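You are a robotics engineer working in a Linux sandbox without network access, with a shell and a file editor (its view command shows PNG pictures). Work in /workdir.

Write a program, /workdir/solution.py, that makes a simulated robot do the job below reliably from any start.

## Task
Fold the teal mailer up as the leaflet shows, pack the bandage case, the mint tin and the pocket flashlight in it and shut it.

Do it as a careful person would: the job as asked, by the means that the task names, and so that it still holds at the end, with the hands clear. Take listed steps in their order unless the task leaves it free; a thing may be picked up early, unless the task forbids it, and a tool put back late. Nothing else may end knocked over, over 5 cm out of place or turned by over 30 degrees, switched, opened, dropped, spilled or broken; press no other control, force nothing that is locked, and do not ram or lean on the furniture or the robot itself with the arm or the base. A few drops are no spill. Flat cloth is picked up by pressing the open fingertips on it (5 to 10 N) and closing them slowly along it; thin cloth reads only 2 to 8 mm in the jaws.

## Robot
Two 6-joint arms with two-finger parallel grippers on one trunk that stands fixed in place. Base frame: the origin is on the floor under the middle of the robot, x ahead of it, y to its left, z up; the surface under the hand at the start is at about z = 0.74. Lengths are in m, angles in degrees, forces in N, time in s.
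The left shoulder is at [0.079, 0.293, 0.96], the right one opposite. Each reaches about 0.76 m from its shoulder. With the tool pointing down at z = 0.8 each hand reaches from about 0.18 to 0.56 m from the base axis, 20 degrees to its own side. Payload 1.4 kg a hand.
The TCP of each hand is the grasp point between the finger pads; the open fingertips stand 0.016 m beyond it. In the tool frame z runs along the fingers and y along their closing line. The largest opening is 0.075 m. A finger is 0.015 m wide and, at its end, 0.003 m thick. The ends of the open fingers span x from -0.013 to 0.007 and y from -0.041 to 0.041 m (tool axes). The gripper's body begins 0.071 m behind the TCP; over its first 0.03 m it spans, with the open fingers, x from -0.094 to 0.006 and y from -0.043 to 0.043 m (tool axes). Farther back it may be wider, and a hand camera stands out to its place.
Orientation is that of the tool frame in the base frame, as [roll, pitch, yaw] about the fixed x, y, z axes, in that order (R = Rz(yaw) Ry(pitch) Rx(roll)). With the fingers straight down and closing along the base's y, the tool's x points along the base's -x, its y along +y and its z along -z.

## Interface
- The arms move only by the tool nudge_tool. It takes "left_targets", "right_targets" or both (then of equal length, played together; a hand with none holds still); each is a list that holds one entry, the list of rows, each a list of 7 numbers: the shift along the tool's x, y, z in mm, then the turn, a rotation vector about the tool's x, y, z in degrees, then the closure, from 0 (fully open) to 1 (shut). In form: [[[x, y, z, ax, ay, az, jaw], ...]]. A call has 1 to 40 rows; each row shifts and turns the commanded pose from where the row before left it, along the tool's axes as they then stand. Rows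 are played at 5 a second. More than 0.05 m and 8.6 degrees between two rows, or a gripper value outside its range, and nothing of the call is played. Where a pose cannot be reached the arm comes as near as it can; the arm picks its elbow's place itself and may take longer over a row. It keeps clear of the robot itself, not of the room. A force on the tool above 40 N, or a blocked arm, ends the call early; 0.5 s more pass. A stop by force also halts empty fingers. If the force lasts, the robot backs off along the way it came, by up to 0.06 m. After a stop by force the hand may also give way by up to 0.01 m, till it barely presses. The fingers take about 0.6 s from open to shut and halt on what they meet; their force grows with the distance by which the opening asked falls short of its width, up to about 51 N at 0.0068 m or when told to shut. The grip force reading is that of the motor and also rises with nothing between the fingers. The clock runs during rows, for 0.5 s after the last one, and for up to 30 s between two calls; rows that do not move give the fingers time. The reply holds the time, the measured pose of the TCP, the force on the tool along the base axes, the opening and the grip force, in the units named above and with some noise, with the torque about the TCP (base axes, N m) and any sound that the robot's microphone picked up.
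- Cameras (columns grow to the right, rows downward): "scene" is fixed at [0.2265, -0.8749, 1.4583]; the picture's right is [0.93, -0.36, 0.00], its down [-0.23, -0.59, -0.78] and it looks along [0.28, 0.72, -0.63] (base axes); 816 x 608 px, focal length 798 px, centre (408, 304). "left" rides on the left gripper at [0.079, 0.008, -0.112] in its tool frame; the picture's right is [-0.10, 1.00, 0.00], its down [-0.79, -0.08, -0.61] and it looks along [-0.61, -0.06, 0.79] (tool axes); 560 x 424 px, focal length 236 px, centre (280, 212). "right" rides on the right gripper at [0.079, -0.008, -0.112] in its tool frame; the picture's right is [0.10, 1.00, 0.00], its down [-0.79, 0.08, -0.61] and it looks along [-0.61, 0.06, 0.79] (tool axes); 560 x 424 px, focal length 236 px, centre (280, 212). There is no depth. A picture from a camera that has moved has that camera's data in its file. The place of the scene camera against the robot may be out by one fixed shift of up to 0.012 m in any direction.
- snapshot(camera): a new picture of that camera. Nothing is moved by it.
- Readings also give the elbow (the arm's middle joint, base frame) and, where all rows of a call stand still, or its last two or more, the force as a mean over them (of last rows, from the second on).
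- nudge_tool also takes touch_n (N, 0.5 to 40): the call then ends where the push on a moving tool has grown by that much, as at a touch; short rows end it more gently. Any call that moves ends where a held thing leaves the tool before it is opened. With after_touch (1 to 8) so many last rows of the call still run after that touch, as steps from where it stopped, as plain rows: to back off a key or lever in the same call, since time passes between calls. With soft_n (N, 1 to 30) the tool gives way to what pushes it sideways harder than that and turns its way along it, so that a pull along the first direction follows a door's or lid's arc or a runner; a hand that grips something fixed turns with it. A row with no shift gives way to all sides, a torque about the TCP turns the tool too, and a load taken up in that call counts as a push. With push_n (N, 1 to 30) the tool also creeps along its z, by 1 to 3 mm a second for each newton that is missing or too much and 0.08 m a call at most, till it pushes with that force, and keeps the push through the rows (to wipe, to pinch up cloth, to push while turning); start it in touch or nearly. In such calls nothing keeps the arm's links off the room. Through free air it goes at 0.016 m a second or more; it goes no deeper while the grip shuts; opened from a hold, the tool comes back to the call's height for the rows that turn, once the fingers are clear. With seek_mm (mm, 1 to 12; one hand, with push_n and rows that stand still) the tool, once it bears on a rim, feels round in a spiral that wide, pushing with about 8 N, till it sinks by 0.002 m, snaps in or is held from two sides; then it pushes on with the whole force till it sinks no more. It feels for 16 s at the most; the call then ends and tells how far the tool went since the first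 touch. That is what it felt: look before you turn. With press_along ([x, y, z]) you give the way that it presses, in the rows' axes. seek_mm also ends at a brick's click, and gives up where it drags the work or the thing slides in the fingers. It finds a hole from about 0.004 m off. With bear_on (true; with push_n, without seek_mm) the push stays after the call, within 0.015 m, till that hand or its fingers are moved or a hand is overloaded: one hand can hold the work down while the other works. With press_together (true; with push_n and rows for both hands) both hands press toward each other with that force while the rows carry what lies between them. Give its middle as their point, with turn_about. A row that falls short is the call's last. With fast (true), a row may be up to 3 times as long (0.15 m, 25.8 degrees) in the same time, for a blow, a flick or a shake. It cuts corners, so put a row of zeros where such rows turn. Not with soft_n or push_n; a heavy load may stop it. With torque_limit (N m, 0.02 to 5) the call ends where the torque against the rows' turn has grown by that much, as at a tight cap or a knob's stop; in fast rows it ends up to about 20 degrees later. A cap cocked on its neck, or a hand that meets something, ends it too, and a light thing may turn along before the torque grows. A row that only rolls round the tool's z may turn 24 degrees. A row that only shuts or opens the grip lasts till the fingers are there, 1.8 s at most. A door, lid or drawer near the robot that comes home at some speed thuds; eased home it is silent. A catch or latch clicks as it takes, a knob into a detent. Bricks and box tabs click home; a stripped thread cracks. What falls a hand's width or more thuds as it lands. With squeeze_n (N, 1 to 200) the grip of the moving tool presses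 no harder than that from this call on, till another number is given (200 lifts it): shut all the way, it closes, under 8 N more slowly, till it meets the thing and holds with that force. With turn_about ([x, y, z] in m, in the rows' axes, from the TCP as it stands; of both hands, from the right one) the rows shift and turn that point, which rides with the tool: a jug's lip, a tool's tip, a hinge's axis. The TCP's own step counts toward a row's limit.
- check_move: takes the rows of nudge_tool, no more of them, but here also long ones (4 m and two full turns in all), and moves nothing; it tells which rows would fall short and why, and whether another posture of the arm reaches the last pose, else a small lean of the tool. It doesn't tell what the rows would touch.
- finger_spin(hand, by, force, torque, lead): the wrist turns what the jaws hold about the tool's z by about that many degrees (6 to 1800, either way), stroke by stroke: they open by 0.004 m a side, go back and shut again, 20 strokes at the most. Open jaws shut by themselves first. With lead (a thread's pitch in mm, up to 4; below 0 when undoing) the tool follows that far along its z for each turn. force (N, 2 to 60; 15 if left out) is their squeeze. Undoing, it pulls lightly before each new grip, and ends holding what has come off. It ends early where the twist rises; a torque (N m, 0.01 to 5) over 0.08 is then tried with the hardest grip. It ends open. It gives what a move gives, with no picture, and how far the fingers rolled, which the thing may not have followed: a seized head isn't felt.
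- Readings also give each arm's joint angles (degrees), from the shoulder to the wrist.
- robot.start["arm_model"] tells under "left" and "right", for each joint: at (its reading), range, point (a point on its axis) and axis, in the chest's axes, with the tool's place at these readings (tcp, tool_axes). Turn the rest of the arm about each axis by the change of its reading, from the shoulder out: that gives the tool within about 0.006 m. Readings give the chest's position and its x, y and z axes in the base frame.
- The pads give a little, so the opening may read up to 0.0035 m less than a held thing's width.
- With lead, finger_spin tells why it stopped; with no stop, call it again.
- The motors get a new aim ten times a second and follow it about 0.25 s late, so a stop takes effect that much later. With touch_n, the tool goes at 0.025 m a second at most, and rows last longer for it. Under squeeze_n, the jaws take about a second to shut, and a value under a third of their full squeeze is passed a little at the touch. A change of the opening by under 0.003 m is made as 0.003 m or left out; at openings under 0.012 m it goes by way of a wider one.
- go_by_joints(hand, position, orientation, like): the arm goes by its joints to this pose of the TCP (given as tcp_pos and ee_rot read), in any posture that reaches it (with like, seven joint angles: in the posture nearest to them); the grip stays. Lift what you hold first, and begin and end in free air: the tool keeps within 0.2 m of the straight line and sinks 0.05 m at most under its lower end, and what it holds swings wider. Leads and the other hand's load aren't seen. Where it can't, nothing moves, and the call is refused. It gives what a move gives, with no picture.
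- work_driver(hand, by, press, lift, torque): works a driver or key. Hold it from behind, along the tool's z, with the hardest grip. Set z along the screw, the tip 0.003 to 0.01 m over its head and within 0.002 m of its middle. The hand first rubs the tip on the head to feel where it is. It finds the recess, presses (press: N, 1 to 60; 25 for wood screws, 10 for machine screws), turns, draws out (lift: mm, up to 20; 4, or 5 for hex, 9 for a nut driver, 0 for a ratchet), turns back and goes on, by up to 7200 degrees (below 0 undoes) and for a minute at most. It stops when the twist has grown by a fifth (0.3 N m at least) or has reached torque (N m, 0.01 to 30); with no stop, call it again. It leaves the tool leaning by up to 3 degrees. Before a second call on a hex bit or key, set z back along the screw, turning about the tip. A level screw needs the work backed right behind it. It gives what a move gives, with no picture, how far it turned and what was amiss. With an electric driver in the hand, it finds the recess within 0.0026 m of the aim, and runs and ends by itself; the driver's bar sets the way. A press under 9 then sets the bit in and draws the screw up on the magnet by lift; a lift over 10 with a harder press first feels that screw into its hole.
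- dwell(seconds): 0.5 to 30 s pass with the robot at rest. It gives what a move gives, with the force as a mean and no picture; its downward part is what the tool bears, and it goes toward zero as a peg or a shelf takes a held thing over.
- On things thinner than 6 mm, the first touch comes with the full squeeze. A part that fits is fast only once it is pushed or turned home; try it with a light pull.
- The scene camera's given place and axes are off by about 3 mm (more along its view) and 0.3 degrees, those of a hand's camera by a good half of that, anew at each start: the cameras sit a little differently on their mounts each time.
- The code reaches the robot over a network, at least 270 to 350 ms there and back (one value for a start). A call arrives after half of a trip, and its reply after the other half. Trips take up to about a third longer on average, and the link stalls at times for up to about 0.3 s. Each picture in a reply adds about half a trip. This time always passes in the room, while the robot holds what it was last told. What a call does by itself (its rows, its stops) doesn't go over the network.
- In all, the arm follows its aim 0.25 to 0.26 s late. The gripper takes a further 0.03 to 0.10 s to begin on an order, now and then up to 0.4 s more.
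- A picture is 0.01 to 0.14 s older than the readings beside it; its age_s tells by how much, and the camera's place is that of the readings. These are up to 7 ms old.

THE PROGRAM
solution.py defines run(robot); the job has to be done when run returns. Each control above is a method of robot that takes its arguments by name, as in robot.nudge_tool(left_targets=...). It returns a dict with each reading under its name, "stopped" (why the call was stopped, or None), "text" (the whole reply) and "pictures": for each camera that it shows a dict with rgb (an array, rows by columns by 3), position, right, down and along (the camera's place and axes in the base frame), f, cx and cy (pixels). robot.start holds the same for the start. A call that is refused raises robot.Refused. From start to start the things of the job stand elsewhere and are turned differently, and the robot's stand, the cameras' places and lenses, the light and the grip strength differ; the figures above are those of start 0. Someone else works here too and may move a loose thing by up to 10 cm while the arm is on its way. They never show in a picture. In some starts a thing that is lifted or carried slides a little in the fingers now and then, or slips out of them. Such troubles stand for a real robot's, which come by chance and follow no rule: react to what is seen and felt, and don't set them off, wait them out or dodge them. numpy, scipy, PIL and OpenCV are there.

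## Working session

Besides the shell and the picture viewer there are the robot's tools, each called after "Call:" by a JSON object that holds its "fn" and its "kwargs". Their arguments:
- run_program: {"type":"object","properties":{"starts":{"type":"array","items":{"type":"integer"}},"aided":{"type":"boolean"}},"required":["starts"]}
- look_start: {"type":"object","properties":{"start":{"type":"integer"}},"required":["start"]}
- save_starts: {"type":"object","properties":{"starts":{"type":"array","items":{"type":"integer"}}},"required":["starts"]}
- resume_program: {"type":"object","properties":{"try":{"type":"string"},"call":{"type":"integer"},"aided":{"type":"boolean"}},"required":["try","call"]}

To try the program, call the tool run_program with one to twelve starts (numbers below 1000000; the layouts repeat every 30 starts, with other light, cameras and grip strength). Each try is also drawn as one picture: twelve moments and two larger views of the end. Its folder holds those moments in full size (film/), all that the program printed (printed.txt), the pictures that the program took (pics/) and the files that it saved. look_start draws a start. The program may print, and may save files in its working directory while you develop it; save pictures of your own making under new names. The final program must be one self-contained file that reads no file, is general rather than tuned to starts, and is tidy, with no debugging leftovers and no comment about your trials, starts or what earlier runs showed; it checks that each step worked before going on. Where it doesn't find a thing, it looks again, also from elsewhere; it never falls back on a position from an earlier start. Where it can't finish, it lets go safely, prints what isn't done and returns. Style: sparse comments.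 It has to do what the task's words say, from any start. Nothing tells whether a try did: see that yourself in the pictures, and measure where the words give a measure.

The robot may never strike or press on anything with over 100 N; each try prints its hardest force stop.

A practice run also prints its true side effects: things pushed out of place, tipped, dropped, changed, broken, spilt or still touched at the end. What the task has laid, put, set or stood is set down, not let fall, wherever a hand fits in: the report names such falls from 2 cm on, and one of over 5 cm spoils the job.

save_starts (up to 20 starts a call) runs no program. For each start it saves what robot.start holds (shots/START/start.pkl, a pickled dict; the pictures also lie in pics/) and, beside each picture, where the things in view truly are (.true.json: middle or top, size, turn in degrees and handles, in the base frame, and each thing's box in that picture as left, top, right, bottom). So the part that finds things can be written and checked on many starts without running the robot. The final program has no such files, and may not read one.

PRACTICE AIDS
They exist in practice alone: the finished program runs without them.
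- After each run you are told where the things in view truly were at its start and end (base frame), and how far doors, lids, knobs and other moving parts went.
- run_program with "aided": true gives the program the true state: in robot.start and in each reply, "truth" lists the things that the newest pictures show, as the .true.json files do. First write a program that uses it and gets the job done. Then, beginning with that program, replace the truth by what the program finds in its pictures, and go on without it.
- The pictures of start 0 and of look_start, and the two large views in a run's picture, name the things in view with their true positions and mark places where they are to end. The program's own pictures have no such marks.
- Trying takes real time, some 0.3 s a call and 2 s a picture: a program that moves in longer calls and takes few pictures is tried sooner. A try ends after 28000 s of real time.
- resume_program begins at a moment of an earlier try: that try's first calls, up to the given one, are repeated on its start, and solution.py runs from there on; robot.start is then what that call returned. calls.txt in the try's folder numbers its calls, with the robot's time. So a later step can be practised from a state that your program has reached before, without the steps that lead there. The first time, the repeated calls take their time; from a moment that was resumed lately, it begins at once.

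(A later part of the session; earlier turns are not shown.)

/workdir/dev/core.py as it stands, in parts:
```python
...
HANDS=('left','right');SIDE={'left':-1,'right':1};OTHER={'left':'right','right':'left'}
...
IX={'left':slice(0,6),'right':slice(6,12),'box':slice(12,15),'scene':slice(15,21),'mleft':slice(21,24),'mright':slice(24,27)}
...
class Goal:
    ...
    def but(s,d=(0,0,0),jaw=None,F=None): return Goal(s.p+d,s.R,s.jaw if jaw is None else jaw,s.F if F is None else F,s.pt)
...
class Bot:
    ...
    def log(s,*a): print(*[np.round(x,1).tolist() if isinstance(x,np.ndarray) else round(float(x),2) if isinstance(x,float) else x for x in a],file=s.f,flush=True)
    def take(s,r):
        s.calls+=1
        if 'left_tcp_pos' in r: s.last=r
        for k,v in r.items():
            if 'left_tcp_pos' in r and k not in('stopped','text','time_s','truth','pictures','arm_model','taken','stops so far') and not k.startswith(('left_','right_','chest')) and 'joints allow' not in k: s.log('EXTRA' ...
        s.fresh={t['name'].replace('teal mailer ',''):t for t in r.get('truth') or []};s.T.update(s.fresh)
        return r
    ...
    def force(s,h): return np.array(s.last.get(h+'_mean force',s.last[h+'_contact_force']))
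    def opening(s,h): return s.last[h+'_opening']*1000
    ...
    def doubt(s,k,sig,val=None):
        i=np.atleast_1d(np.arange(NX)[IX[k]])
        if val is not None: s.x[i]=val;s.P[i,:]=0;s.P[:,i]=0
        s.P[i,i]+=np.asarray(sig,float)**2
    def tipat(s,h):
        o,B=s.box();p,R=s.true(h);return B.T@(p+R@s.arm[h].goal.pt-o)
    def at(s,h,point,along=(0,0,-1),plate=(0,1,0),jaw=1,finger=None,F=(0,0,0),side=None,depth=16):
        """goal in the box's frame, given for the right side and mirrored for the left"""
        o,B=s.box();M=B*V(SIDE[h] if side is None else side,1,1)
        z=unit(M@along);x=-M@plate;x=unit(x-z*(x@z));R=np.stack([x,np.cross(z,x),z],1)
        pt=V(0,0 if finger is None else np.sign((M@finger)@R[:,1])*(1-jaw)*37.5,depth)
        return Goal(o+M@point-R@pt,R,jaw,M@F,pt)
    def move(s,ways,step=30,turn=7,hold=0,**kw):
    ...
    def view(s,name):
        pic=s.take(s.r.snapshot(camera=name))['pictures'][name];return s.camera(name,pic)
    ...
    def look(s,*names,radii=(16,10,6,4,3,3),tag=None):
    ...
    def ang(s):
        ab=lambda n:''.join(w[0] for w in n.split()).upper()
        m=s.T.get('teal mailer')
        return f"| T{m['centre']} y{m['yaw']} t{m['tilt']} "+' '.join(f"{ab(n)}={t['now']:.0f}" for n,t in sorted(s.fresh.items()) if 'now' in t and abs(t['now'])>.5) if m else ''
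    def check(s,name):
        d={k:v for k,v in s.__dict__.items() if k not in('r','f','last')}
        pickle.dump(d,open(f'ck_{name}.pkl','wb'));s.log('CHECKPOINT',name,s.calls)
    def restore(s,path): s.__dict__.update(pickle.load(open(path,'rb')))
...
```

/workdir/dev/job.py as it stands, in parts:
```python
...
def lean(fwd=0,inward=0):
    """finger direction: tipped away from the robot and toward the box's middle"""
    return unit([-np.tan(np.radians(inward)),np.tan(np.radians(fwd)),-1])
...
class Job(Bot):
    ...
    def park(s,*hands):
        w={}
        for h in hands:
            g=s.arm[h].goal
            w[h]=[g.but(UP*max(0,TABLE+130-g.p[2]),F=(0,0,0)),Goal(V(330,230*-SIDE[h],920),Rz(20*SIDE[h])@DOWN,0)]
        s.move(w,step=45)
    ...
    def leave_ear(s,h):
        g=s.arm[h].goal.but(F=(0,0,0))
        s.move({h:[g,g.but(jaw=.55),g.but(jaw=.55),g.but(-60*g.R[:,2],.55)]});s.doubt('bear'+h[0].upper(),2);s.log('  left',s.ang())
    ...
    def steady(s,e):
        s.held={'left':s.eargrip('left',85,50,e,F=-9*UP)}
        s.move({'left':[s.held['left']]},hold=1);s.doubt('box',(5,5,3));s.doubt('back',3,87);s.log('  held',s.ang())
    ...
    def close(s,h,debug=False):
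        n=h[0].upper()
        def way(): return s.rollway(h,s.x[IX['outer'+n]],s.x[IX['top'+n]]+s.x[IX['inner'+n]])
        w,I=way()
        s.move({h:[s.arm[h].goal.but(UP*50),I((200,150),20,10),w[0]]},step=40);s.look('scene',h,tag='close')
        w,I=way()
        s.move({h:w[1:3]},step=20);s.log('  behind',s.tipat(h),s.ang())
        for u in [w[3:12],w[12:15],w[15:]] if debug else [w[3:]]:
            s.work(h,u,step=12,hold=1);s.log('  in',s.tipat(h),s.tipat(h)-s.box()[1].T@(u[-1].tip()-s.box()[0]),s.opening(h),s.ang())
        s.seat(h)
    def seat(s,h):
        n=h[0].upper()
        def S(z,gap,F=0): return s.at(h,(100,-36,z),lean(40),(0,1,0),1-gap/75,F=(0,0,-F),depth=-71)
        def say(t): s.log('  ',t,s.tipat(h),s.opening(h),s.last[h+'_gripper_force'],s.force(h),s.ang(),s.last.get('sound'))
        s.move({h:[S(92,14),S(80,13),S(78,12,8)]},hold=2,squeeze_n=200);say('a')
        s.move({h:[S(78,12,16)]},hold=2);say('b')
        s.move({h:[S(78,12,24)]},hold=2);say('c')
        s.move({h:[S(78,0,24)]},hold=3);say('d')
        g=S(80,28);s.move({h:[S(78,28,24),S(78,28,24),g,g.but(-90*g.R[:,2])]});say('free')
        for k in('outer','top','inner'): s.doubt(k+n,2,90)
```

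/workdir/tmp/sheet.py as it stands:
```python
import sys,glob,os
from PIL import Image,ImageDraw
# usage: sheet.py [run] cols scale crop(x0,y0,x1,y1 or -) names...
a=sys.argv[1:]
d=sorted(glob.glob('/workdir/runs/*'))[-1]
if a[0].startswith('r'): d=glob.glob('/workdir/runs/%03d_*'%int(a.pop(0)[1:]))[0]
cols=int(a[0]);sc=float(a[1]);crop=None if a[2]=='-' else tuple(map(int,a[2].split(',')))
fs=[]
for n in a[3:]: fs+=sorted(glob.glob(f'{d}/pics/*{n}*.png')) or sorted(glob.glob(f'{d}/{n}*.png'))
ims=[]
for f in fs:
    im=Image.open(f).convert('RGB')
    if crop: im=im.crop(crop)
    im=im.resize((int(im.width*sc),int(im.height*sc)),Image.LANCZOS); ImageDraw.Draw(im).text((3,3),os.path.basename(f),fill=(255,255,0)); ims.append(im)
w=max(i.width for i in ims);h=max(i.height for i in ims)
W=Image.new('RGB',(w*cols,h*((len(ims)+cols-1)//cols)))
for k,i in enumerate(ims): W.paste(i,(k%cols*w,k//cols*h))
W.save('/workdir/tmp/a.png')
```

```bash
cd /workdir && tmp/lg '/settle/d;s/LLW=-1 //;s/RLW=-. //;s/ med.*//;s/LBE=7. //;s/LIW=32 LWT=6 //'
```

```text
  held | T[0.413, -0.009] y-93.0 FW=79 RBE=90 RWT=22
look close [(211, 324), (88, 106)]
  behind [256.1, 15.6, 27.0] | T[0.413, -0.009] y-93.0 BW=85 FW=79 RIW=6 RWT=22
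  in [72.4, 13.3, 86.9] [2.0, -4.7, -5.5] 47.3 | T[0.41, -0.007] y-95.0 LWT=6 RBE=97 RFE=94 RIW=17 ROW=91 RWT=51
  in [50.0, 17.7, 60.3] [-8.5, -0.3, 7.2] 47.5 | T[0.411, -0.007] y-95.0 LWT=6 RBE=105 RFE=98 RIW=52 ROW=92 RWT=64
  in [73.5, 22.7, 45.5] [-10.6, 4.7, 16.2] 21.9 | T[0.412, -0.008] y-94.0 LWT=6 RFE=93 RIW=103 ROW=91 RWT=54
   a [93.2, -26.1, 96.2] 13.8 12.0 [-5.5, -2.5, 18.9] | T[0.417, -0.01] y-91.0 RBE=90 RFE=90 RIW=115 ROW=90 RWT=58 None
   b [94.0, -27.1, 83.6] 13.0 6.9 [-0.0, -1.8, 17.0] | T[0.417, -0.011] y-91.0 RBE=90 RFE=90 RIW=118 ROW=90 RWT=57 None
EXTRA stopped in row 3 (right hand) the held thing left the tool; the commanded pose is now the measured one
STOP stopped in row 3 (right hand): the held thing left the tool; the commanded pose is now the measured one
   c [92.6, 40.1, 26.0] 11.9 0.8 [1.8, -0.8, 1.0] | T[0.423, -0.01, 0.743] y-91.0 t1 RBE=90 RFE=90 RIW=118 ROW=90 RWT=59 None
   d [96.8, -29.3, 81.3] 8.4 37.4 [1.4, 1.8, 22.5] | T[0.418, -0.009] y-91.0 RBE=90 RFE=90 RIW=119 ROW=90 RWT=60 None
   free [97.9, -95.5, 150.1] 28.6 0.7 [3.4, 2.4, 0.1] | T[0.4, -0.011, 0.744] y-99.0 t2 LBE=82 LIW=32 LOW=2 LWT=6 RBE=90 RIW=75 ROW=80 RWT=42 None
look end [(107, 330), (13, 142), (49, 204)]
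| T[0.401, -0.011, 0.744] y-99.0 t1 LBE=82 LIW=32 LOW=1 LWT=6 RBE=90 RIW=75 ROW=80 RWT=42
CHECKPOINT closed 137
```

```bash
cd /workdir && tail -12 runs/045_start30/calls.txt | cut -c1-60; python3 - <<'E'
s=open('dev/job.py').read()
i=s.index("        s.move({h:[S(92,14),S(80,13)");j=s.index("        g=S(80,28)")
s=s[:i]+'''        s.move({h:[S(92,0)]},hold=3,squeeze_n=9);say('a')
        s.move({h:[S(78,0,16)]},hold=2);say('b')
        s.move({h:[S(76,0,24)]},hold=2);say('c')
        s.move({h:[S(74,0,32)]},hold=3);say('d');s.view('scene');s.view('right');s.view('left')
        s.move({h:[S(74,0,32)]},hold=4,squeeze_n=30);say('e')
        s.move({h:[S(74,0,32)]},hold=4,squeeze_n=5);say('f')
'''+s[j:]
s=s.replace("g=S(80,28);s.move({h:[S(78,28,24),S(78,28,24),g,g.but(-90*g.R[:,2])]});say('free')","g=S(80,40);s.move({h:[S(78,40,24),S(78,40,24)]});say('open');s.move({h:[g,g.but(-90*g.R[:,2])]});say('free')")
open('dev/job.py','w').write(s)
E
```

```text
126 254.6 s nudge_tool
127 259.9 s nudge_tool
128 262.2 s nudge_tool
129 263.9 s nudge_tool
130 266.2 s nudge_tool
131 267.9 s nudge_tool
132 269.5 s nudge_tool
133 272.2 s nudge_tool
134 280.4 s nudge_tool
135 280.8 s snapshot
136 281.4 s snapshot
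137 281.9 s snapshot
```

Call:
{"fn": "resume_program", "kwargs": {"try": "042_start30", "call": 121, "aided": true}}

```text
start 30: the program ran to its end; ended at 284 s after 22 calls; force stops 0; side effects: welcome box left back ear is still touched; picture: runs/046_start30/film.png
truly, at the start (base frame, m): teal mailer middle [0.404, -0.029, 0.741], turned -96.0 degrees; bandage case middle [0.353, 0.296, 0.748], turned 60.0 degrees; teal mailer inside top [0.408, -0.029, 0.743], turned -96.0 degrees; mint tin middle [0.558, 0.266, 0.748], turned 144.0 degrees; pocket flashlight middle [0.424, -0.342, 0.748], turned -22.0 degrees; teal mailer left front ear middle [0.323, 0.108, 0.741], turned to -0.0 degrees (shut 90.0, open 0.0); teal mailer right front ear middle [0.295, -0.145, 0.741], turned to -0.0 degrees (shut 90.0, open 0.0); teal mailer front wall middle [0.308, -0.018, 0.741], turned to 0.0 degrees (shut 90.0, open 0.0); teal mailer right outer wall middle [0.389, -0.167, 0.741], turned to 0.0 degrees (shut 90.0, open 0.0); teal mailer left outer wall middle [0.42, 0.109, 0.741], turned to 0.0 degrees (shut 90.0, open 0.0); teal mailer left wall top middle [0.424, 0.148, 0.741], turned to 0.0 degrees (shut 90.0, open 0.0); teal mailer right wall top middle [0.385, -0.206, 0.741], turned to 0.0 degrees (shut 90.0, open 0.0); teal mailer left inner wall middle [0.428, 0.186, 0.741], turned to 0.0 degrees (shut 90.0, open 0.0); teal mailer right inner wall middle [0.38, -0.244, 0.741], turned to 0.0 degrees (shut 90.0, open 0.0); teal mailer right back ear middle [0.485, -0.166, 0.741], turned to 0.0 degrees (shut 90.0, open 0.0); teal mailer back wall middle [0.501, -0.04, 0.741], turned to -0.0 degrees (shut 90.0, open 0.0)
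truly, at the end (base frame, m): teal mailer middle [0.415, -0.01, 0.742], turned -93.0 degrees; bandage case middle [0.353, 0.296, 0.748], turned 60.0 degrees; teal mailer inside top [0.419, -0.01, 0.744], turned -93.0 degrees; mint tin middle [0.558, 0.266, 0.748], turned 144.0 degrees; pocket flashlight middle [0.424, -0.342, 0.748], turned -22.0 degrees; teal mailer left back ear middle [0.457, 0.095, 0.778], turned to 77.0 degrees (shut 90.0, open 0.0); teal mailer left front ear middle [0.384, 0.092, 0.778], turned to 88.9 degrees (shut 90.0, open 0.0); teal mailer right wall top middle [0.412, -0.11, 0.814], turned to 80.8 degrees (shut 90.0, open 0.0); teal mailer right front ear middle [0.376, -0.108, 0.778], turned to 89.5 degrees (shut 90.0, open 0.0); teal mailer left outer wall middle [0.421, 0.129, 0.743], turned to 0.3 degrees (shut 90.0, open 0.0); teal mailer right inner wall middle [0.411, -0.106, 0.779], turned to 98.5 degrees (shut 90.0, open 0.0); teal mailer right outer wall middle [0.411, -0.113, 0.778], turned to 89.6 degrees (shut 90.0, open 0.0); teal mailer left wall top middle [0.423, 0.168, 0.743], turned to 5.8 degrees (shut 90.0, open 0.0); teal mailer left lid wing middle [0.494, 0.105, 0.872], turned to -0.2 degrees (shut 90.0, open 0.0); teal mailer left inner wall middle [0.425, 0.199, 0.765], turned to 31.6 degrees (shut 90.0, open 0.0); teal mailer right back ear middle [0.448, -0.111, 0.778], turned to 89.5 degrees (shut 90.0, open 0.0)
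truly, parts that move: teal mailer left front ear turns from 90 (shut) to 0 (open) degrees: -0 at the start, -0 to 88.9 on the way, 88.9 at the end; teal mailer right front ear turns from 90 (shut) to 0 (open) degrees: -0 at the start, -0 to 97.9 on the way, 89.5 at the end; teal mailer front wall turns from 90 (shut) to 0 (open) degrees: 0 at the start, 0 to 87.2 on the way, 87.2 at the end; teal mailer right outer wall turns from 90 (shut) to 0 (open) degrees: 0 at the start, 0 to 91.4 on the way, 89.6 at the end; teal mailer left outer wall turns from 90 (shut) to 0 (open) degrees: 0 at the start, 0 to 0.3 on the way, 0.3 at the end; teal mailer left wall top turns from 90 (shut) to 0 (open) degrees: 0 at the start, 0 to 5.8 on the way, 5.8 at the end; teal mailer right wall top turns from 90 (shut) to 0 (open) degrees: 0 at the start, 0 to 80.8 on the way, 80.8 at the end; teal mailer left inner wall turns from 90 (shut) to 0 (open) degrees: 0 at the start, 0 to 31.6 on the way, 31.6 at the end
```

```bash
cd /workdir && tmp/lg '/settle/d;s/LLW=-1 //;s/RLW=-. //;s/ med.*//;s/LBE=7. //;s/LIW=32 LWT=6 //' | tail -n +6; python3 tmp/sheet.py 3 1 - $(ls runs/046*/pics | grep png | tail -6 | head -3 | sed 's/.png//')
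```

```text
  in [73.8, 23.0, 43.8] [-10.4, 5.0, 14.5] 22.1 | T[0.413, -0.008] y-93.0 LWT=6 RBE=93 RFE=92 RIW=103 ROW=90 RWT=54
   a [92.4, -30.2, 105.2] 18.9 6.3 [-2.6, -1.4, 4.7] | T[0.415, -0.009] y-92.0 LWT=6 RBE=90 RIW=110 ROW=90 RWT=54 None
   b [92.9, -32.0, 83.9] 18.1 7.3 [0.1, -0.6, 16.8] | T[0.415, -0.009] y-92.0 RBE=90 RFE=90 RIW=114 ROW=90 RWT=56 None
   c [95.8, -35.7, 79.0] 14.6 5.0 [-0.6, -0.1, 25.3] | T[0.415, -0.009] y-92.0 RBE=90 RFE=90 RIW=113 ROW=90 RWT=61 None
   d [98.0, -36.8, 76.2] 9.5 6.0 [0.3, -0.3, 32.3] | T[0.415, -0.009] y-92.0 RBE=90 RFE=90 RIW=111 ROW=90 RWT=68 None
   e [97.9, -37.0, 75.6] 8.9 28.4 [0.0, -0.3, 32.3] | T[0.415, -0.009] y-92.0 BW=85 RBE=90 RFE=90 RIW=105 ROW=90 RWT=75 None
   f [98.0, -37.0, 75.1] 9.2 7.3 [0.2, 2.0, 31.3] | T[0.415, -0.009] y-92.0 BW=85 RBE=90 RFE=90 RIW=101 ROW=90 RWT=79 None
EXTRA heard click, click
   open [87.8, -35.0, 79.5] 39.2 0.0 [1.5, 4.1, 17.9] | T[0.415, -0.01] y-92.0 BW=85 RBE=90 RFE=90 RIW=99 ROW=90 RWT=81 None
   free [98.9, -94.5, 150.9] 39.7 0.0 [1.8, 1.4, -1.3] | T[0.415, -0.01] y-93.0 t1 FW=87 RBE=90 RFE=90 RIW=98 ROW=90 RWT=81 None
look end [(205, 326), (70, 138), (101, 201)]
| T[0.415, -0.01] y-93.0 t1 RBE=90 RFE=90 RIW=98 ROW=90 RWT=81
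CHECKPOINT closed 143
```

View /workdir/tmp/a.png

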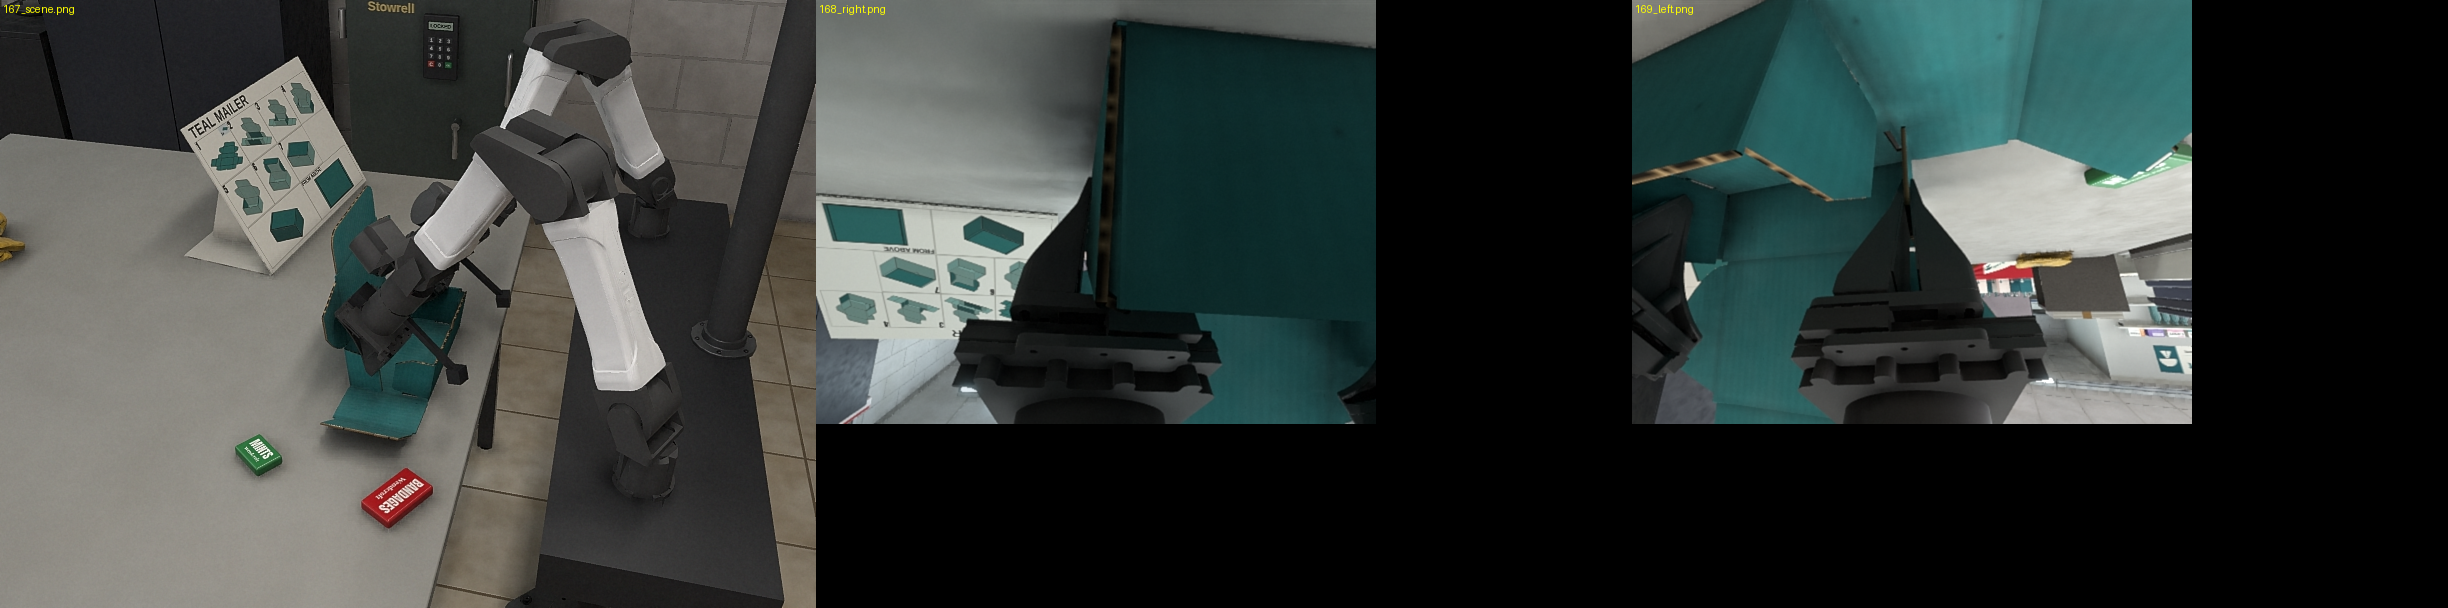

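```bash
cd /workdir; python3 - <<'E'
s=open('dev/job.py').read()
i=s.index("    def seat(s,h):")
s=s[:i]+'''    def seat(s,h):
        n=h[0].upper();s.clicks=0
        def S(z,gap,F=0): return s.at(h,(100,-36,z),lean(40),(0,1,0),1-gap/75,F=(0,0,-F),depth=-71)
        def say(t): s.log('  ',t,s.tipat(h),s.opening(h),s.last[h+'_gripper_force'],s.force(h),s.ang())
        s.move({h:[S(92,0)]},hold=3,squeeze_n=9);say('a')
        s.move({h:[S(78,0,16),S(74,0,30)]},hold=2);say('b')
        for i in range(10):
            if s.clicks>=2: break
            s.move({h:[S(74,0,31)]},hold=4,squeeze_n=(25,7)[i%2]);say('c')
        s.held={**s.held,h:S(76,0,10)};s.move({h:[s.held[h]]},squeeze_n=25)
        for k in('outer','top','inner'): s.doubt(k+n,1,90)
        for k in('fear','bear'): s.doubt(k+n,.5,90)
        s.doubt('front',1.5,87)
    def unseat(s,h):
        g=s.arm[h].goal;f=g.but(F=(0,0,0),jaw=.55);s.held={k:v for k,v in s.held.items() if k!=h}
        return [g.but(jaw=.55),g.but(jaw=.55),f,f.but(-100*f.R[:,2])]
'''
open('dev/job.py','w').write(s)
s=open('dev/core.py').read()
s=s.replace("        if 'left_tcp_pos' in r: s.last=r\n","        if 'left_tcp_pos' in r: s.last=r\n        s.clicks=getattr(s,'clicks',0)+str(r.get('heard','')).count('click')\n")
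open('dev/core.py','w').write(s)
E
cat > solution.py <<'E'
import sys; sys.path.insert(0,'/workdir/dev')
from job import *
def run(robot):
    s=Job(robot);s.restore('/workdir/runs/042_start30/ck_back.pkl')
    s.steady(s.x[IX['bearL']])
    s.close('right');s.check('right');s.leave_ear('left');s.held.pop('left');s.close('left',True);s.check('left')
    s.move({h:s.unseat(h) for h in HANDS});s.park(*HANDS)
    s.look('scene',*HANDS,tag='end');s.log(s.ang());s.check('closed')
E
```

```text
(no output)
```

Call:
{"fn": "resume_program", "kwargs": {"try": "042_start30", "call": 121, "aided": true}}

```text
start 30: the program ran to its end; ended at 346 s after 44 calls; force stops 9, the hardest at 44 N; side effects: none; picture: runs/047_start30/film.png
truly, at the start (base frame, m): teal mailer middle [0.404, -0.029, 0.741], turned -96.0 degrees; bandage case middle [0.353, 0.296, 0.748], turned 60.0 degrees; teal mailer inside top [0.408, -0.029, 0.743], turned -96.0 degrees; mint tin middle [0.558, 0.266, 0.748], turned 144.0 degrees; pocket flashlight middle [0.424, -0.342, 0.748], turned -22.0 degrees; teal mailer left front ear middle [0.323, 0.108, 0.741], turned to -0.0 degrees (shut 90.0, open 0.0); teal mailer right front ear middle [0.295, -0.145, 0.741], turned to -0.0 degrees (shut 90.0, open 0.0); teal mailer front wall middle [0.308, -0.018, 0.741], turned to 0.0 degrees (shut 90.0, open 0.0); teal mailer right outer wall middle [0.389, -0.167, 0.741], turned to 0.0 degrees (shut 90.0, open 0.0); teal mailer left outer wall middle [0.42, 0.109, 0.741], turned to 0.0 degrees (shut 90.0, open 0.0); teal mailer left wall top middle [0.424, 0.148, 0.741], turned to 0.0 degrees (shut 90.0, open 0.0); teal mailer right wall top middle [0.385, -0.206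, 0.741], turned to 0.0 degrees (shut 90.0, open 0.0); teal mailer left inner wall middle [0.428, 0.186, 0.741], turned to 0.0 degrees (shut 90.0, open 0.0); teal mailer right inner wall middle [0.38, -0.244, 0.741], turned to 0.0 degrees (shut 90.0, open 0.0); teal mailer right back ear middle [0.485, -0.166, 0.741], turned to 0.0 degrees (shut 90.0, open 0.0); teal mailer back wall middle [0.501, -0.04, 0.741], turned to -0.0 degrees (shut 90.0, open 0.0)
truly, at the end (base frame, m): teal mailer middle [0.358, 0.014, 0.741], turned -85.0 degrees; bandage case middle [0.353, 0.296, 0.748], turned 60.0 degrees; teal mailer inside top [0.362, 0.015, 0.743], turned -85.0 degrees; mint tin middle [0.558, 0.266, 0.748], turned 144.0 degrees; pocket flashlight middle [0.424, -0.342, 0.748], turned -22.0 degrees; teal mailer left wall top middle [0.346, 0.162, 0.8], turned to 40.0 degrees (shut 90.0, open 0.0); teal mailer left lid wing middle [0.419, 0.139, 0.872], turned to -1.0 degrees (shut 90.0, open 0.0); teal mailer left inner wall middle [0.348, 0.128, 0.813], turned to 73.3 degrees (shut 90.0, open 0.0); teal mailer left outer wall middle [0.347, 0.14, 0.769], turned to 51.3 degrees (shut 90.0, open 0.0); teal mailer right lid wing middle [0.438, -0.098, 0.872], turned to 0.0 degrees (shut 90.0, open 0.0); teal mailer left front ear middle [0.314, 0.111, 0.777], turned to 88.9 degrees (shut 90.0, open 0.0); teal mailer right wall top middle [0.367, -0.085, 0.813], turned to 79.4 degrees (shut 90.0, open 0.0); teal mailer left back ear middle [0.386, 0.118, 0.777], turned to 88.0 degrees (shut 90.0, open 0.0); teal mailer right front ear middle [0.332, -0.088, 0.777], turned to 89.5 degrees (shut 90.0, open 0.0); teal mailer right outer wall middle [0.367, -0.089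, 0.777], turned to 89.7 degrees (shut 90.0, open 0.0); teal mailer right inner wall middle [0.366, -0.082, 0.779], turned to 100.0 degrees (shut 90.0, open 0.0)
truly, parts that move: teal mailer left front ear turns from 90 (shut) to 0 (open) degrees: -0 at the start, -0 to 90.7 on the way, 88.9 at the end; teal mailer right front ear turns from 90 (shut) to 0 (open) degrees: -0 at the start, -0 to 92.2 on the way, 89.5 at the end; teal mailer front wall turns from 90 (shut) to 0 (open) degrees: 0 at the start, 0 to 87.5 on the way, 87.5 at the end; teal mailer right outer wall turns from 90 (shut) to 0 (open) degrees: 0 at the start, 0 to 90.5 on the way, 89.7 at the end; teal mailer left outer wall turns from 90 (shut) to 0 (open) degrees: 0 at the start, 0 to 90.4 on the way, 51.3 at the end; teal mailer left wall top turns from 90 (shut) to 0 (open) degrees: 0 at the start, 0 to 71.1 on the way, 40 at the end; teal mailer right wall top turns from 90 (shut) to 0 (open) degrees: 0 at the start, 0 to 80.4 on the way, 79.4 at the end; teal mailer left inner wall turns from 90 (shut) to 0 (open) degrees: 0 at the start, 0 to 131.9 on the way, 73.3 at the end
```

```bash
cd /workdir && tmp/lg '/settle/d;s/LLW=-1 //;s/RLW=-. //;s/LBE=7. //;s/LIW=32 LWT=6 //'; cp $(ls runs/047*/v*_end.png) tmp/a.png
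```

```text
  held | T[0.413, -0.009] y-93.0 FW=79 RBE=90 RWT=22
look close [(215, 331), (86, 104)] med 0.29 box [422.3, -11.2, -93.1] front=81 back=85 fearR=90 bearR=92 topR=15 innerR=13 fearL=90 bearL=76 topL=10 innerL=27
  behind [255.6, 15.1, 26.6] | T[0.413, -0.009] y-93.0 BW=85 FW=79 RIW=6 RWT=22
  in [73.8, 22.2, 44.5] [-10.4, 4.2, 15.1] 21.9 | T[0.412, -0.007] y-94.0 LWT=6 RBE=93 RFE=92 RIW=104 ROW=90 RWT=54
   a [91.8, -30.5, 105.6] 18.9 8.0 [-3.4, -1.4, 5.8] | T[0.414, -0.009] y-93.0 LWT=6 RBE=90 RIW=110 ROW=90 RWT=53
   b [95.4, -35.4, 77.5] 17.3 4.7 [0.2, 1.3, 30.1] | T[0.414, -0.009] y-93.0 RBE=90 RFE=90 RIW=112 ROW=90 RWT=58
   c [98.0, -35.5, 76.7] 8.9 23.7 [-1.4, -2.1, 34.7] | T[0.414, -0.009] y-93.0 RBE=90 RFE=90 RIW=117 ROW=90 RWT=63
   c [97.8, -35.6, 76.6] 8.9 6.5 [-0.4, 1.6, 32.5] | T[0.414, -0.009] y-93.0 RBE=90 RFE=90 RIW=115 ROW=90 RWT=64
   c [97.6, -35.7, 76.3] 8.9 24.2 [-0.0, -0.0, 31.9] | T[0.414, -0.009] y-93.0 RBE=90 RFE=90 RIW=113 ROW=90 RWT=67
   c [97.7, -35.6, 76.2] 9.2 6.5 [-0.4, 1.4, 31.0] | T[0.414, -0.009] y-93.0 RBE=90 RFE=90 RIW=111 ROW=90 RWT=69
   c [97.8, -35.8, 76.1] 8.9 24.2 [-0.6, -0.4, 31.1] | T[0.414, -0.009] y-93.0 RBE=90 RFE=90 RIW=109 ROW=90 RWT=71
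   c [97.9, -35.8, 75.8] 9.2 6.4 [-1.0, 1.1, 31.2] | T[0.414, -0.009] y-93.0 RBE=90 RFE=90 RIW=106 ROW=90 RWT=74
   c [97.9, -35.5, 75.4] 8.9 23.7 [-0.5, 0.4, 31.2] | T[0.414, -0.009] y-93.0 RBE=90 RFE=90 RIW=103 ROW=90 RWT=77
   c [98.2, -35.4, 75.3] 9.2 6.8 [-0.4, 2.9, 29.9] | T[0.414, -0.009] y-93.0 RBE=90 RFE=90 RIW=101 ROW=90 RWT=79
EXTRA heard click, click
   c [98.2, -35.5, 75.2] 8.9 24.2 [-0.4, 0.9, 30.3] | T[0.414, -0.009] y-93.0 RBE=90 RFE=90 RIW=100 ROW=90 RWT=80
CHECKPOINT right 139
  left | T[0.414, -0.009] y-93.0 BW=86 RBE=90 RFE=90 RIW=100 ROW=90 RWT=80
look close [(119, 331), (107, 114)] med 0.53 box [422.4, -11.6, -93.0] front=87 back=85 fearR=90 bearR=90 outerR=90 topR=90 innerR=90 fearL=90 bearL=76 topL=10 innerL=27
  behind [-247.6, 16.1, 24.1] | T[0.414, -0.009] y-93.0 BW=86 FW=87 RBE=90 RIW=100 ROW=90 RWT=80
  in [-72.1, 13.2, 85.0] [-1.7, -4.8, -7.4] 47.8 | T[0.415, -0.01] y-93.0 BW=86 LBE=91 LFE=91 LIW=62 LOW=90 LWT=19 RBE=90 RIW=100 ROW=90 RWT=80
  in [-58.4, 13.0, 47.2] [0.2, -5.0, -5.9] 47.5 | T[0.415, -0.01] y-93.0 BW=86 FW=87 LBE=91 LFE=91 LIW=110 LOW=90 LWT=20 RBE=90 RIW=100 ROW=90 RWT=80
  in [-81.0, 14.1, 30.5] [3.2, -3.9, 1.1] 21.3 | T[0.415, -0.011] y-93.0 BW=86 FW=87 LBE=90 LFE=90 LIW=132 LOW=90 LWT=31 RBE=90 RIW=100 ROW=90 RWT=80
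   a [-97.4, -38.5, 95.1] 18.1 5.6 [-5.0, 2.3, 4.0] | T[0.415, -0.011] y-93.0 BW=86 FW=87 LBE=90 LFE=90 LIW=128 LOW=90 LWT=39 RBE=90 RIW=100 ROW=90 RWT=80
EXTRA stopped in row 10 (left hand) the force on the tool passed its limit at 42 N (the readings are from after the stop); the commanded pose is now the measured one
STOP stopped in row 10 (left hand): the force on the tool passed its limit at 42 N (the readings are from after the stop); the commanded pose is now the measured one
   b [-101.3, 21.6, 19.2] 9.5 20.2 [-4.9, 1.4, 38.2] | T[0.417, -0.012] y-94.0 BW=86 FW=87 LBE=90 LFE=90 LIW=114 LOW=90 LWT=66 RBE=90 RIW=100 ROW=90 RWT=80
EXTRA stopped in row 9 (left hand) the force on the tool passed its limit at 44 N (the readings are from after the stop); the commanded pose is now the measured one
STOP stopped in row 9 (left hand): the force on the tool passed its limit at 44 N (the readings are from after the stop); the commanded pose is now the measured one
   c [-100.9, 22.0, 18.8] 8.6 23.9 [-0.9, -0.3, 6.9] | T[0.416, -0.012] y-94.0 BW=86 FW=87 LBE=90 LFE=90 LIW=114 LOW=90 LWT=66 RBE=90 RIW=100 ROW=90 RWT=80
EXTRA stopped in row 9 (left hand) the force on the tool passed its limit at 42 N (the readings are from after the stop); the commanded pose is now the measured one
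STOP stopped in row 9 (left hand): the force on the tool passed its limit at 42 N (the readings are from after the stop); the commanded pose is now the measured one
   c [-100.6, 22.0, 18.7] 8.6 23.9 [0.1, -1.5, 5.5] | T[0.416, -0.012] y-94.0 BW=86 FW=87 LBE=90 LFE=90 LIW=114 LOW=90 LWT=66 RBE=90 RIW=100 ROW=90 RWT=80
EXTRA stopped in row 10 (left hand) the force on the tool passed its limit at 40 N (the readings are from after the stop); the commanded pose is now the measured one
STOP stopped in row 10 (left hand): the force on the tool passed its limit at 40 N (the readings are from after the stop); the commanded pose is now the measured one
   c [-100.7, 22.1, 18.7] 8.6 24.1 [-1.8, -0.2, 41.1] | T[0.416, -0.012] y-94.0 BW=86 FW=87 LBE=90 LFE=90 LIW=114 LOW=90 LWT=66 RBE=90 RIW=100 ROW=90 RWT=80
EXTRA stopped in row 12 (left hand) the arm was blocked; the commanded pose is now the measured one
STOP stopped in row 12 (left hand): the arm was blocked; the commanded pose is now the measured one
   c [-100.7, 22.3, 18.7] 8.6 23.6 [-2.1, -0.6, 38.2] | T[0.417, -0.012] y-94.0 BW=86 FW=87 LBE=90 LFE=90 LIW=113 LOW=90 LWT=67 RBE=90 RIW=100 ROW=90 RWT=80
EXTRA stopped in row 10 (left hand) the force on the tool passed its limit at 41 N (the readings are from after the stop); the commanded pose is now the measured one
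STOP stopped in row 10 (left hand): the force on the tool passed its limit at 41 N (the readings are from after the stop); the commanded pose is now the measured one
   c [-100.7, 22.3, 18.7] 8.6 24.4 [-4.2, 1.3, 40.3] | T[0.417, -0.012] y-94.0 BW=86 FW=87 LBE=90 LFE=90 LIW=112 LOW=90 LWT=68 RBE=90 RIW=100 ROW=90 RWT=80
EXTRA stopped in row 10 (left hand) the force on the tool passed its limit at 40 N (the readings are from after the stop); the commanded pose is now the measured one
STOP stopped in row 10 (left hand): the force on the tool passed its limit at 40 N (the readings are from after the stop); the commanded pose is now the measured one
   c [-100.7, 22.3, 18.5] 8.6 24.3 [-3.2, -0.2, 39.3] | T[0.417, -0.012] y-94.0 BW=86 FW=87 LBE=90 LFE=90 LIW=112 LOW=90 LWT=68 RBE=90 RIW=100 ROW=90 RWT=80
EXTRA stopped in row 12 (left hand) the arm was blocked; the commanded pose is now the measured one
STOP stopped in row 12 (left hand): the arm was blocked; the commanded pose is now the measured one
   c [-100.8, 22.6, 18.5] 8.6 24.2 [-3.3, 0.0, 38.4] | T[0.417, -0.012] y-94.0 BW=86 FW=87 LBE=90 LFE=90 LIW=111 LOW=90 LWT=69 RBE=90 RIW=100 ROW=90 RWT=80
EXTRA stopped in row 10 (left hand) the force on the tool passed its limit at 40 N (the readings are from after the stop); the commanded pose is now the measured one
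STOP stopped in row 10 (left hand): the force on the tool passed its limit at 40 N (the readings are from after the stop); the commanded pose is now the measured one
   c [-100.7, 22.8, 18.4] 8.9 23.8 [-4.0, 0.8, 39.4] | T[0.417, -0.012] y-94.0 BW=86 FW=87 LBE=90 LFE=90 LIW=111 LOW=90 LWT=69 RBE=90 RIW=100 ROW=90 RWT=80
EXTRA stopped in row 10 (left hand) the force on the tool passed its limit at 40 N (the readings are from after the stop); the commanded pose is now the measured one
STOP stopped in row 10 (left hand): the force on the tool passed its limit at 40 N (the readings are from after the stop); the commanded pose is now the measured one
   c [-100.8, 23.3, 18.2] 8.9 24.6 [-3.2, 1.8, 39.6] | T[0.417, -0.012] y-94.0 BW=86 FW=87 LBE=90 LFE=90 LIW=110 LOW=90 LWT=70 RBE=90 RIW=100 ROW=90 RWT=80
EXTRA stopped in row 10 (left hand) the force on the tool passed its limit at 42 N (the readings are from after the stop); the commanded pose is now the measured one
STOP stopped in row 10 (left hand): the force on the tool passed its limit at 42 N (the readings are from after the stop); the commanded pose is now the measured one
   c [-100.9, 23.5, 18.1] 8.9 24.7 [-2.4, 0.9, 40.3] | T[0.417, -0.012] y-94.0 BW=86 FW=87 LBE=90 LFE=90 LIW=109 LOW=90 LWT=71 RBE=90 RIW=100 ROW=90 RWT=80
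CHECKPOINT left 160
look end [(0, 304), (5, 239), (0, 306)] med 0.05 box [422.4, -11.5, -93.0] front=87 back=85 fearR=90 bearR=90 outerR=90 topR=90 innerR=90 fearL=90 bearL=90 outerL=90 topL=90 innerL=90
| T[0.358, 0.014] y-85.0 LBE=88 LIW=73 LOW=51 LWT=40 RFE=90 RIW=100 ROW=90 RWT=79
CHECKPOINT closed 165
```

View /workdir/tmp/a.png

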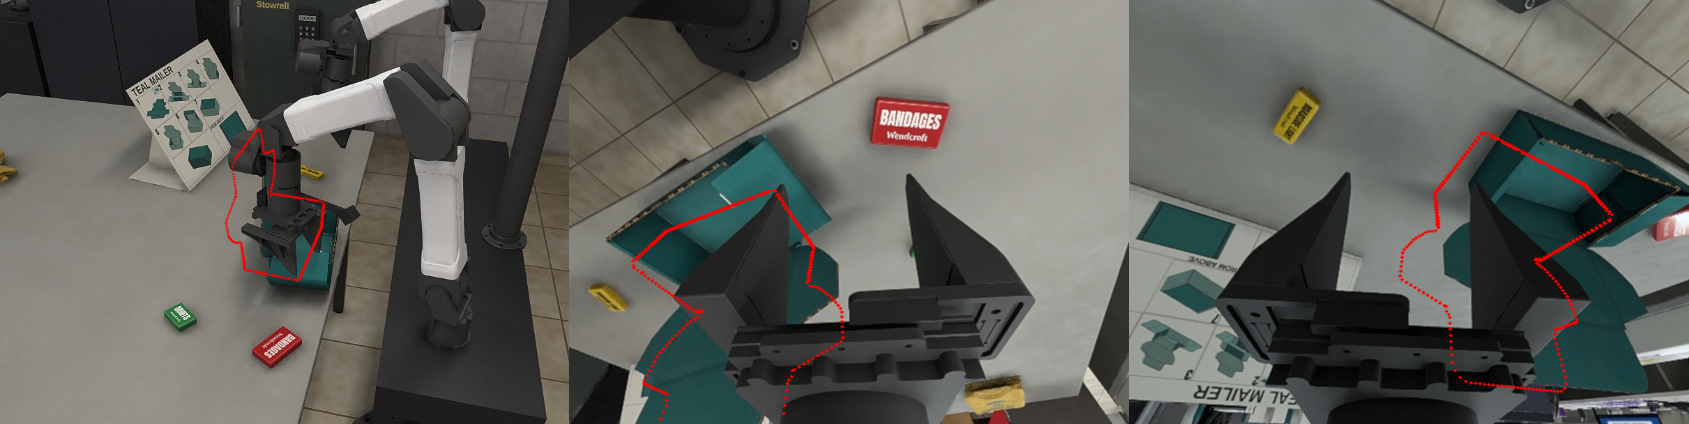

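```bash
cd /workdir && python3 - <<'E'
s=open('dev/job.py').read()
i=s.index("        s.move({h:[S(78,0,16),S(74,0,30)]}");j=s.index("        s.held={**s.held,h:S(76,0,10)}")
s=s[:i]+'''        F=14;s.move({h:[S(79,0,F)]},hold=3);say('b')
        for want,gap in plan:
            if s.clicks>=2: break
            F+=want-s.force(h)[2];s.move({h:[S(79,gap,F)]},hold=4,squeeze_n=6);say(f'c{gap}')
'''+s[j:]
s=s.replace("def seat(s,h):","def seat(s,h,plan=((22,0),(28,0),(28,16),(32,16),(32,16),(32,0),(34,0),(34,0))):")
s=s.replace("        s.seat(h)\n","        s.check('pre'+n);s.seat(h)\n")
open('dev/job.py','w').write(s)
E
cat > solution.py <<'E'
import sys; sys.path.insert(0,'/workdir/dev')
from job import *
def run(robot):
    s=Job(robot);s.restore('/workdir/runs/047_start30/ck_right.pkl')
    s.leave_ear('left');s.held.pop('left');s.close('left');s.check('left')
    if s.clicks<2: return
    s.move({h:s.unseat(h) for h in HANDS});s.park(*HANDS)
    s.look('scene',*HANDS,tag='end');s.log(s.ang());s.check('closed')
E
```

```text
(no output)
```

Call:
{"fn": "resume_program", "kwargs": {"try": "047_start30", "call": 139, "aided": true}}

```text
start 30: the program ran to its end; ended at 322 s after 17 calls; force stops 0; side effects: none; picture: runs/048_start30/film.png
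truly, at the start (base frame, m): teal mailer middle [0.404, -0.029, 0.741], turned -96.0 degrees; bandage case middle [0.353, 0.296, 0.748], turned 60.0 degrees; teal mailer inside top [0.408, -0.029, 0.743], turned -96.0 degrees; mint tin middle [0.558, 0.266, 0.748], turned 144.0 degrees; pocket flashlight middle [0.424, -0.342, 0.748], turned -22.0 degrees; teal mailer left front ear middle [0.323, 0.108, 0.741], turned to -0.0 degrees (shut 90.0, open 0.0); teal mailer right front ear middle [0.295, -0.145, 0.741], turned to -0.0 degrees (shut 90.0, open 0.0); teal mailer front wall middle [0.308, -0.018, 0.741], turned to 0.0 degrees (shut 90.0, open 0.0); teal mailer right outer wall middle [0.389, -0.167, 0.741], turned to 0.0 degrees (shut 90.0, open 0.0); teal mailer left outer wall middle [0.42, 0.109, 0.741], turned to 0.0 degrees (shut 90.0, open 0.0); teal mailer left wall top middle [0.424, 0.148, 0.741], turned to 0.0 degrees (shut 90.0, open 0.0); teal mailer right wall top middle [0.385, -0.206, 0.741], turned to 0.0 degrees (shut 90.0, open 0.0); teal mailer left inner wall middle [0.428, 0.186, 0.741], turned to 0.0 degrees (shut 90.0, open 0.0); teal mailer right inner wall middle [0.38, -0.244, 0.741], turned to 0.0 degrees (shut 90.0, open 0.0); teal mailer right back ear middle [0.485, -0.166, 0.741], turned to 0.0 degrees (shut 90.0, open 0.0); teal mailer back wall middle [0.501, -0.04, 0.741], turned to -0.0 degrees (shut 90.0, open 0.0)
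truly, at the end (base frame, m): teal mailer middle [0.415, -0.011, 0.741], turned -94.0 degrees; bandage case middle [0.353, 0.296, 0.748], turned 60.0 degrees; mint tin middle [0.558, 0.266, 0.748], turned 144.0 degrees; pocket flashlight middle [0.424, -0.342, 0.748], turned -22.0 degrees; teal mailer right wall top middle [0.409, -0.111, 0.813], turned to 80.6 degrees (shut 90.0, open 0.0); teal mailer right lid wing middle [0.471, -0.133, 0.873], turned to 0.0 degrees (shut 90.0, open 0.0); teal mailer left wall top middle [0.422, 0.089, 0.812], turned to 91.0 degrees (shut 90.0, open 0.0); teal mailer right outer wall middle [0.408, -0.114, 0.777], turned to 89.7 degrees (shut 90.0, open 0.0); teal mailer right inner wall middle [0.409, -0.107, 0.779], turned to 98.8 degrees (shut 90.0, open 0.0); teal mailer left lid wing middle [0.486, 0.103, 0.873], turned to -1.0 degrees (shut 90.0, open 0.0); teal mailer left outer wall middle [0.422, 0.093, 0.777], turned to 89.6 degrees (shut 90.0, open 0.0); teal mailer left inner wall middle [0.421, 0.085, 0.777], turned to 88.4 degrees (shut 90.0, open 0.0); teal mailer front wall middle [0.353, -0.007, 0.777], turned to 89.3 degrees (shut 90.0, open 0.0); teal mailer tuck flap middle [0.48, -0.015, 0.964], turned to -0.0 degrees (shut 90.0, open 0.0); teal mailer lid middle [0.478, -0.015, 0.872], turned to -0.2 degrees (shut 90.0, open 0.0); teal mailer back wall middle [0.477, -0.015, 0.777], turned to 89.3 degrees (shut 90.0, open 0.0)
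truly, parts that move: teal mailer left front ear turns from 90 (shut) to 0 (open) degrees: -0 at the start, -0 to 90.1 on the way, 89.5 at the end; teal mailer right front ear turns from 90 (shut) to 0 (open) degrees: -0 at the start, -0 to 92.2 on the way, 89.6 at the end; teal mailer front wall turns from 90 (shut) to 0 (open) degrees: 0 at the start, 0 to 89.3 on the way, 89.3 at the end; teal mailer right outer wall turns from 90 (shut) to 0 (open) degrees: 0 at the start, 0 to 90.5 on the way, 89.7 at the end; teal mailer left outer wall turns from 90 (shut) to 0 (open) degrees: 0 at the start, 0 to 90.4 on the way, 89.6 at the end; teal mailer left wall top turns from 90 (shut) to 0 (open) degrees: 0 at the start, 0 to 91.5 on the way, 91 at the end; teal mailer right wall top turns from 90 (shut) to 0 (open) degrees: 0 at the start, 0 to 80.6 on the way, 80.6 at the end; teal mailer left inner wall turns from 90 (shut) to 0 (open) degrees: 0 at the start, 0 to 131.7 on the way, 88.4 at the end
```

```bash
cd /workdir && tmp/lg '/settle/d;s/LLW=-1 //;s/RLW=-. //;s/LBE=7. //;s/RBE=90 RIW=100 ROW=90 RWT=80//;s/BW=86 FW=87 LBE=90 LFE=90//'
```

```text
  left | T[0.414, -0.009] y-93.0 BW=86 LWT=6 RBE=90 RFE=90 RIW=100 ROW=90 RWT=80
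look close [(119, 333), (106, 113)] med 0.51 box [422.5, -11.7, -93.0] front=87 back=85 fearR=90 bearR=90 outerR=90 topR=90 innerR=90 fearL=90 bearL=76 topL=10 innerL=27
  behind [-247.7, 17.0, 23.9] | T[0.414, -0.009] y-93.0 BW=86 FW=87 LIW=32 LWT=6 RBE=90 RFE=90 RIW=100 ROW=90 RWT=80
  in [-81.5, 14.1, 30.8] [2.7, -3.9, 1.4] 21.1 | T[0.415, -0.011] y-93.0  LIW=132 LOW=90 LWT=31 RBE=90 RFE=90 RIW=100 ROW=90 RWT=80
CHECKPOINT preL 145
   a [-97.6, -37.9, 95.6] 17.8 5.2 [-4.4, 2.1, 3.9] | T[0.415, -0.011] y-93.0  LIW=128 LOW=90 LWT=40 RBE=90 RFE=90 RIW=100 ROW=90 RWT=80
   b [-100.4, -37.8, 83.2] 9.2 9.5 [-3.5, 0.8, 20.7] | T[0.415, -0.011] y-93.0 BW=86 LBE=90 LFE=90 LIW=113 LOW=90 LWT=67 RBE=90 RFE=90 RIW=100 ROW=90 RWT=80
   c0 [-100.7, -37.9, 83.0] 9.2 9.2 [-2.6, 0.5, 21.8] | T[0.415, -0.011] y-93.0 BW=86 LBE=90 LFE=90 LIW=112 LOW=90 LWT=68 RBE=90 RFE=90 RIW=100 ROW=90 RWT=80
   c0 [-101.8, -40.0, 79.0] 9.2 10.3 [-3.4, 0.7, 26.0] | T[0.415, -0.011] y-93.0 BW=86 LBE=90 LFE=90 LIW=105 LOW=90 LWT=75 RBE=90 RFE=90 RIW=100 ROW=90 RWT=80
EXTRA heard click, click
   c16 [-100.8, -41.7, 75.6] 16.2 0.0 [-3.4, -0.8, 26.6] | T[0.415, -0.011] y-93.0 BW=88 LBE=90 LFE=90 LIW=92 LOW=90 LWT=88 RBE=90 RFE=90 RIW=100 ROW=90 RWT=80
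CHECKPOINT left 151
look end [(97, 297), (157, 246), (177, 263)] med 0.6 box [422.6, -11.7, -93.1] front=88 back=85 fearR=90 bearR=90 outerR=90 topR=90 innerR=90 fearL=90 bearL=90 outerL=90 topL=90 innerL=90
| T[0.415, -0.011] y-94.0 BW=89 FW=89 LIW=88 LOW=90 LWT=91 RIW=99 ROW=90 RWT=81
CHECKPOINT closed 156
```

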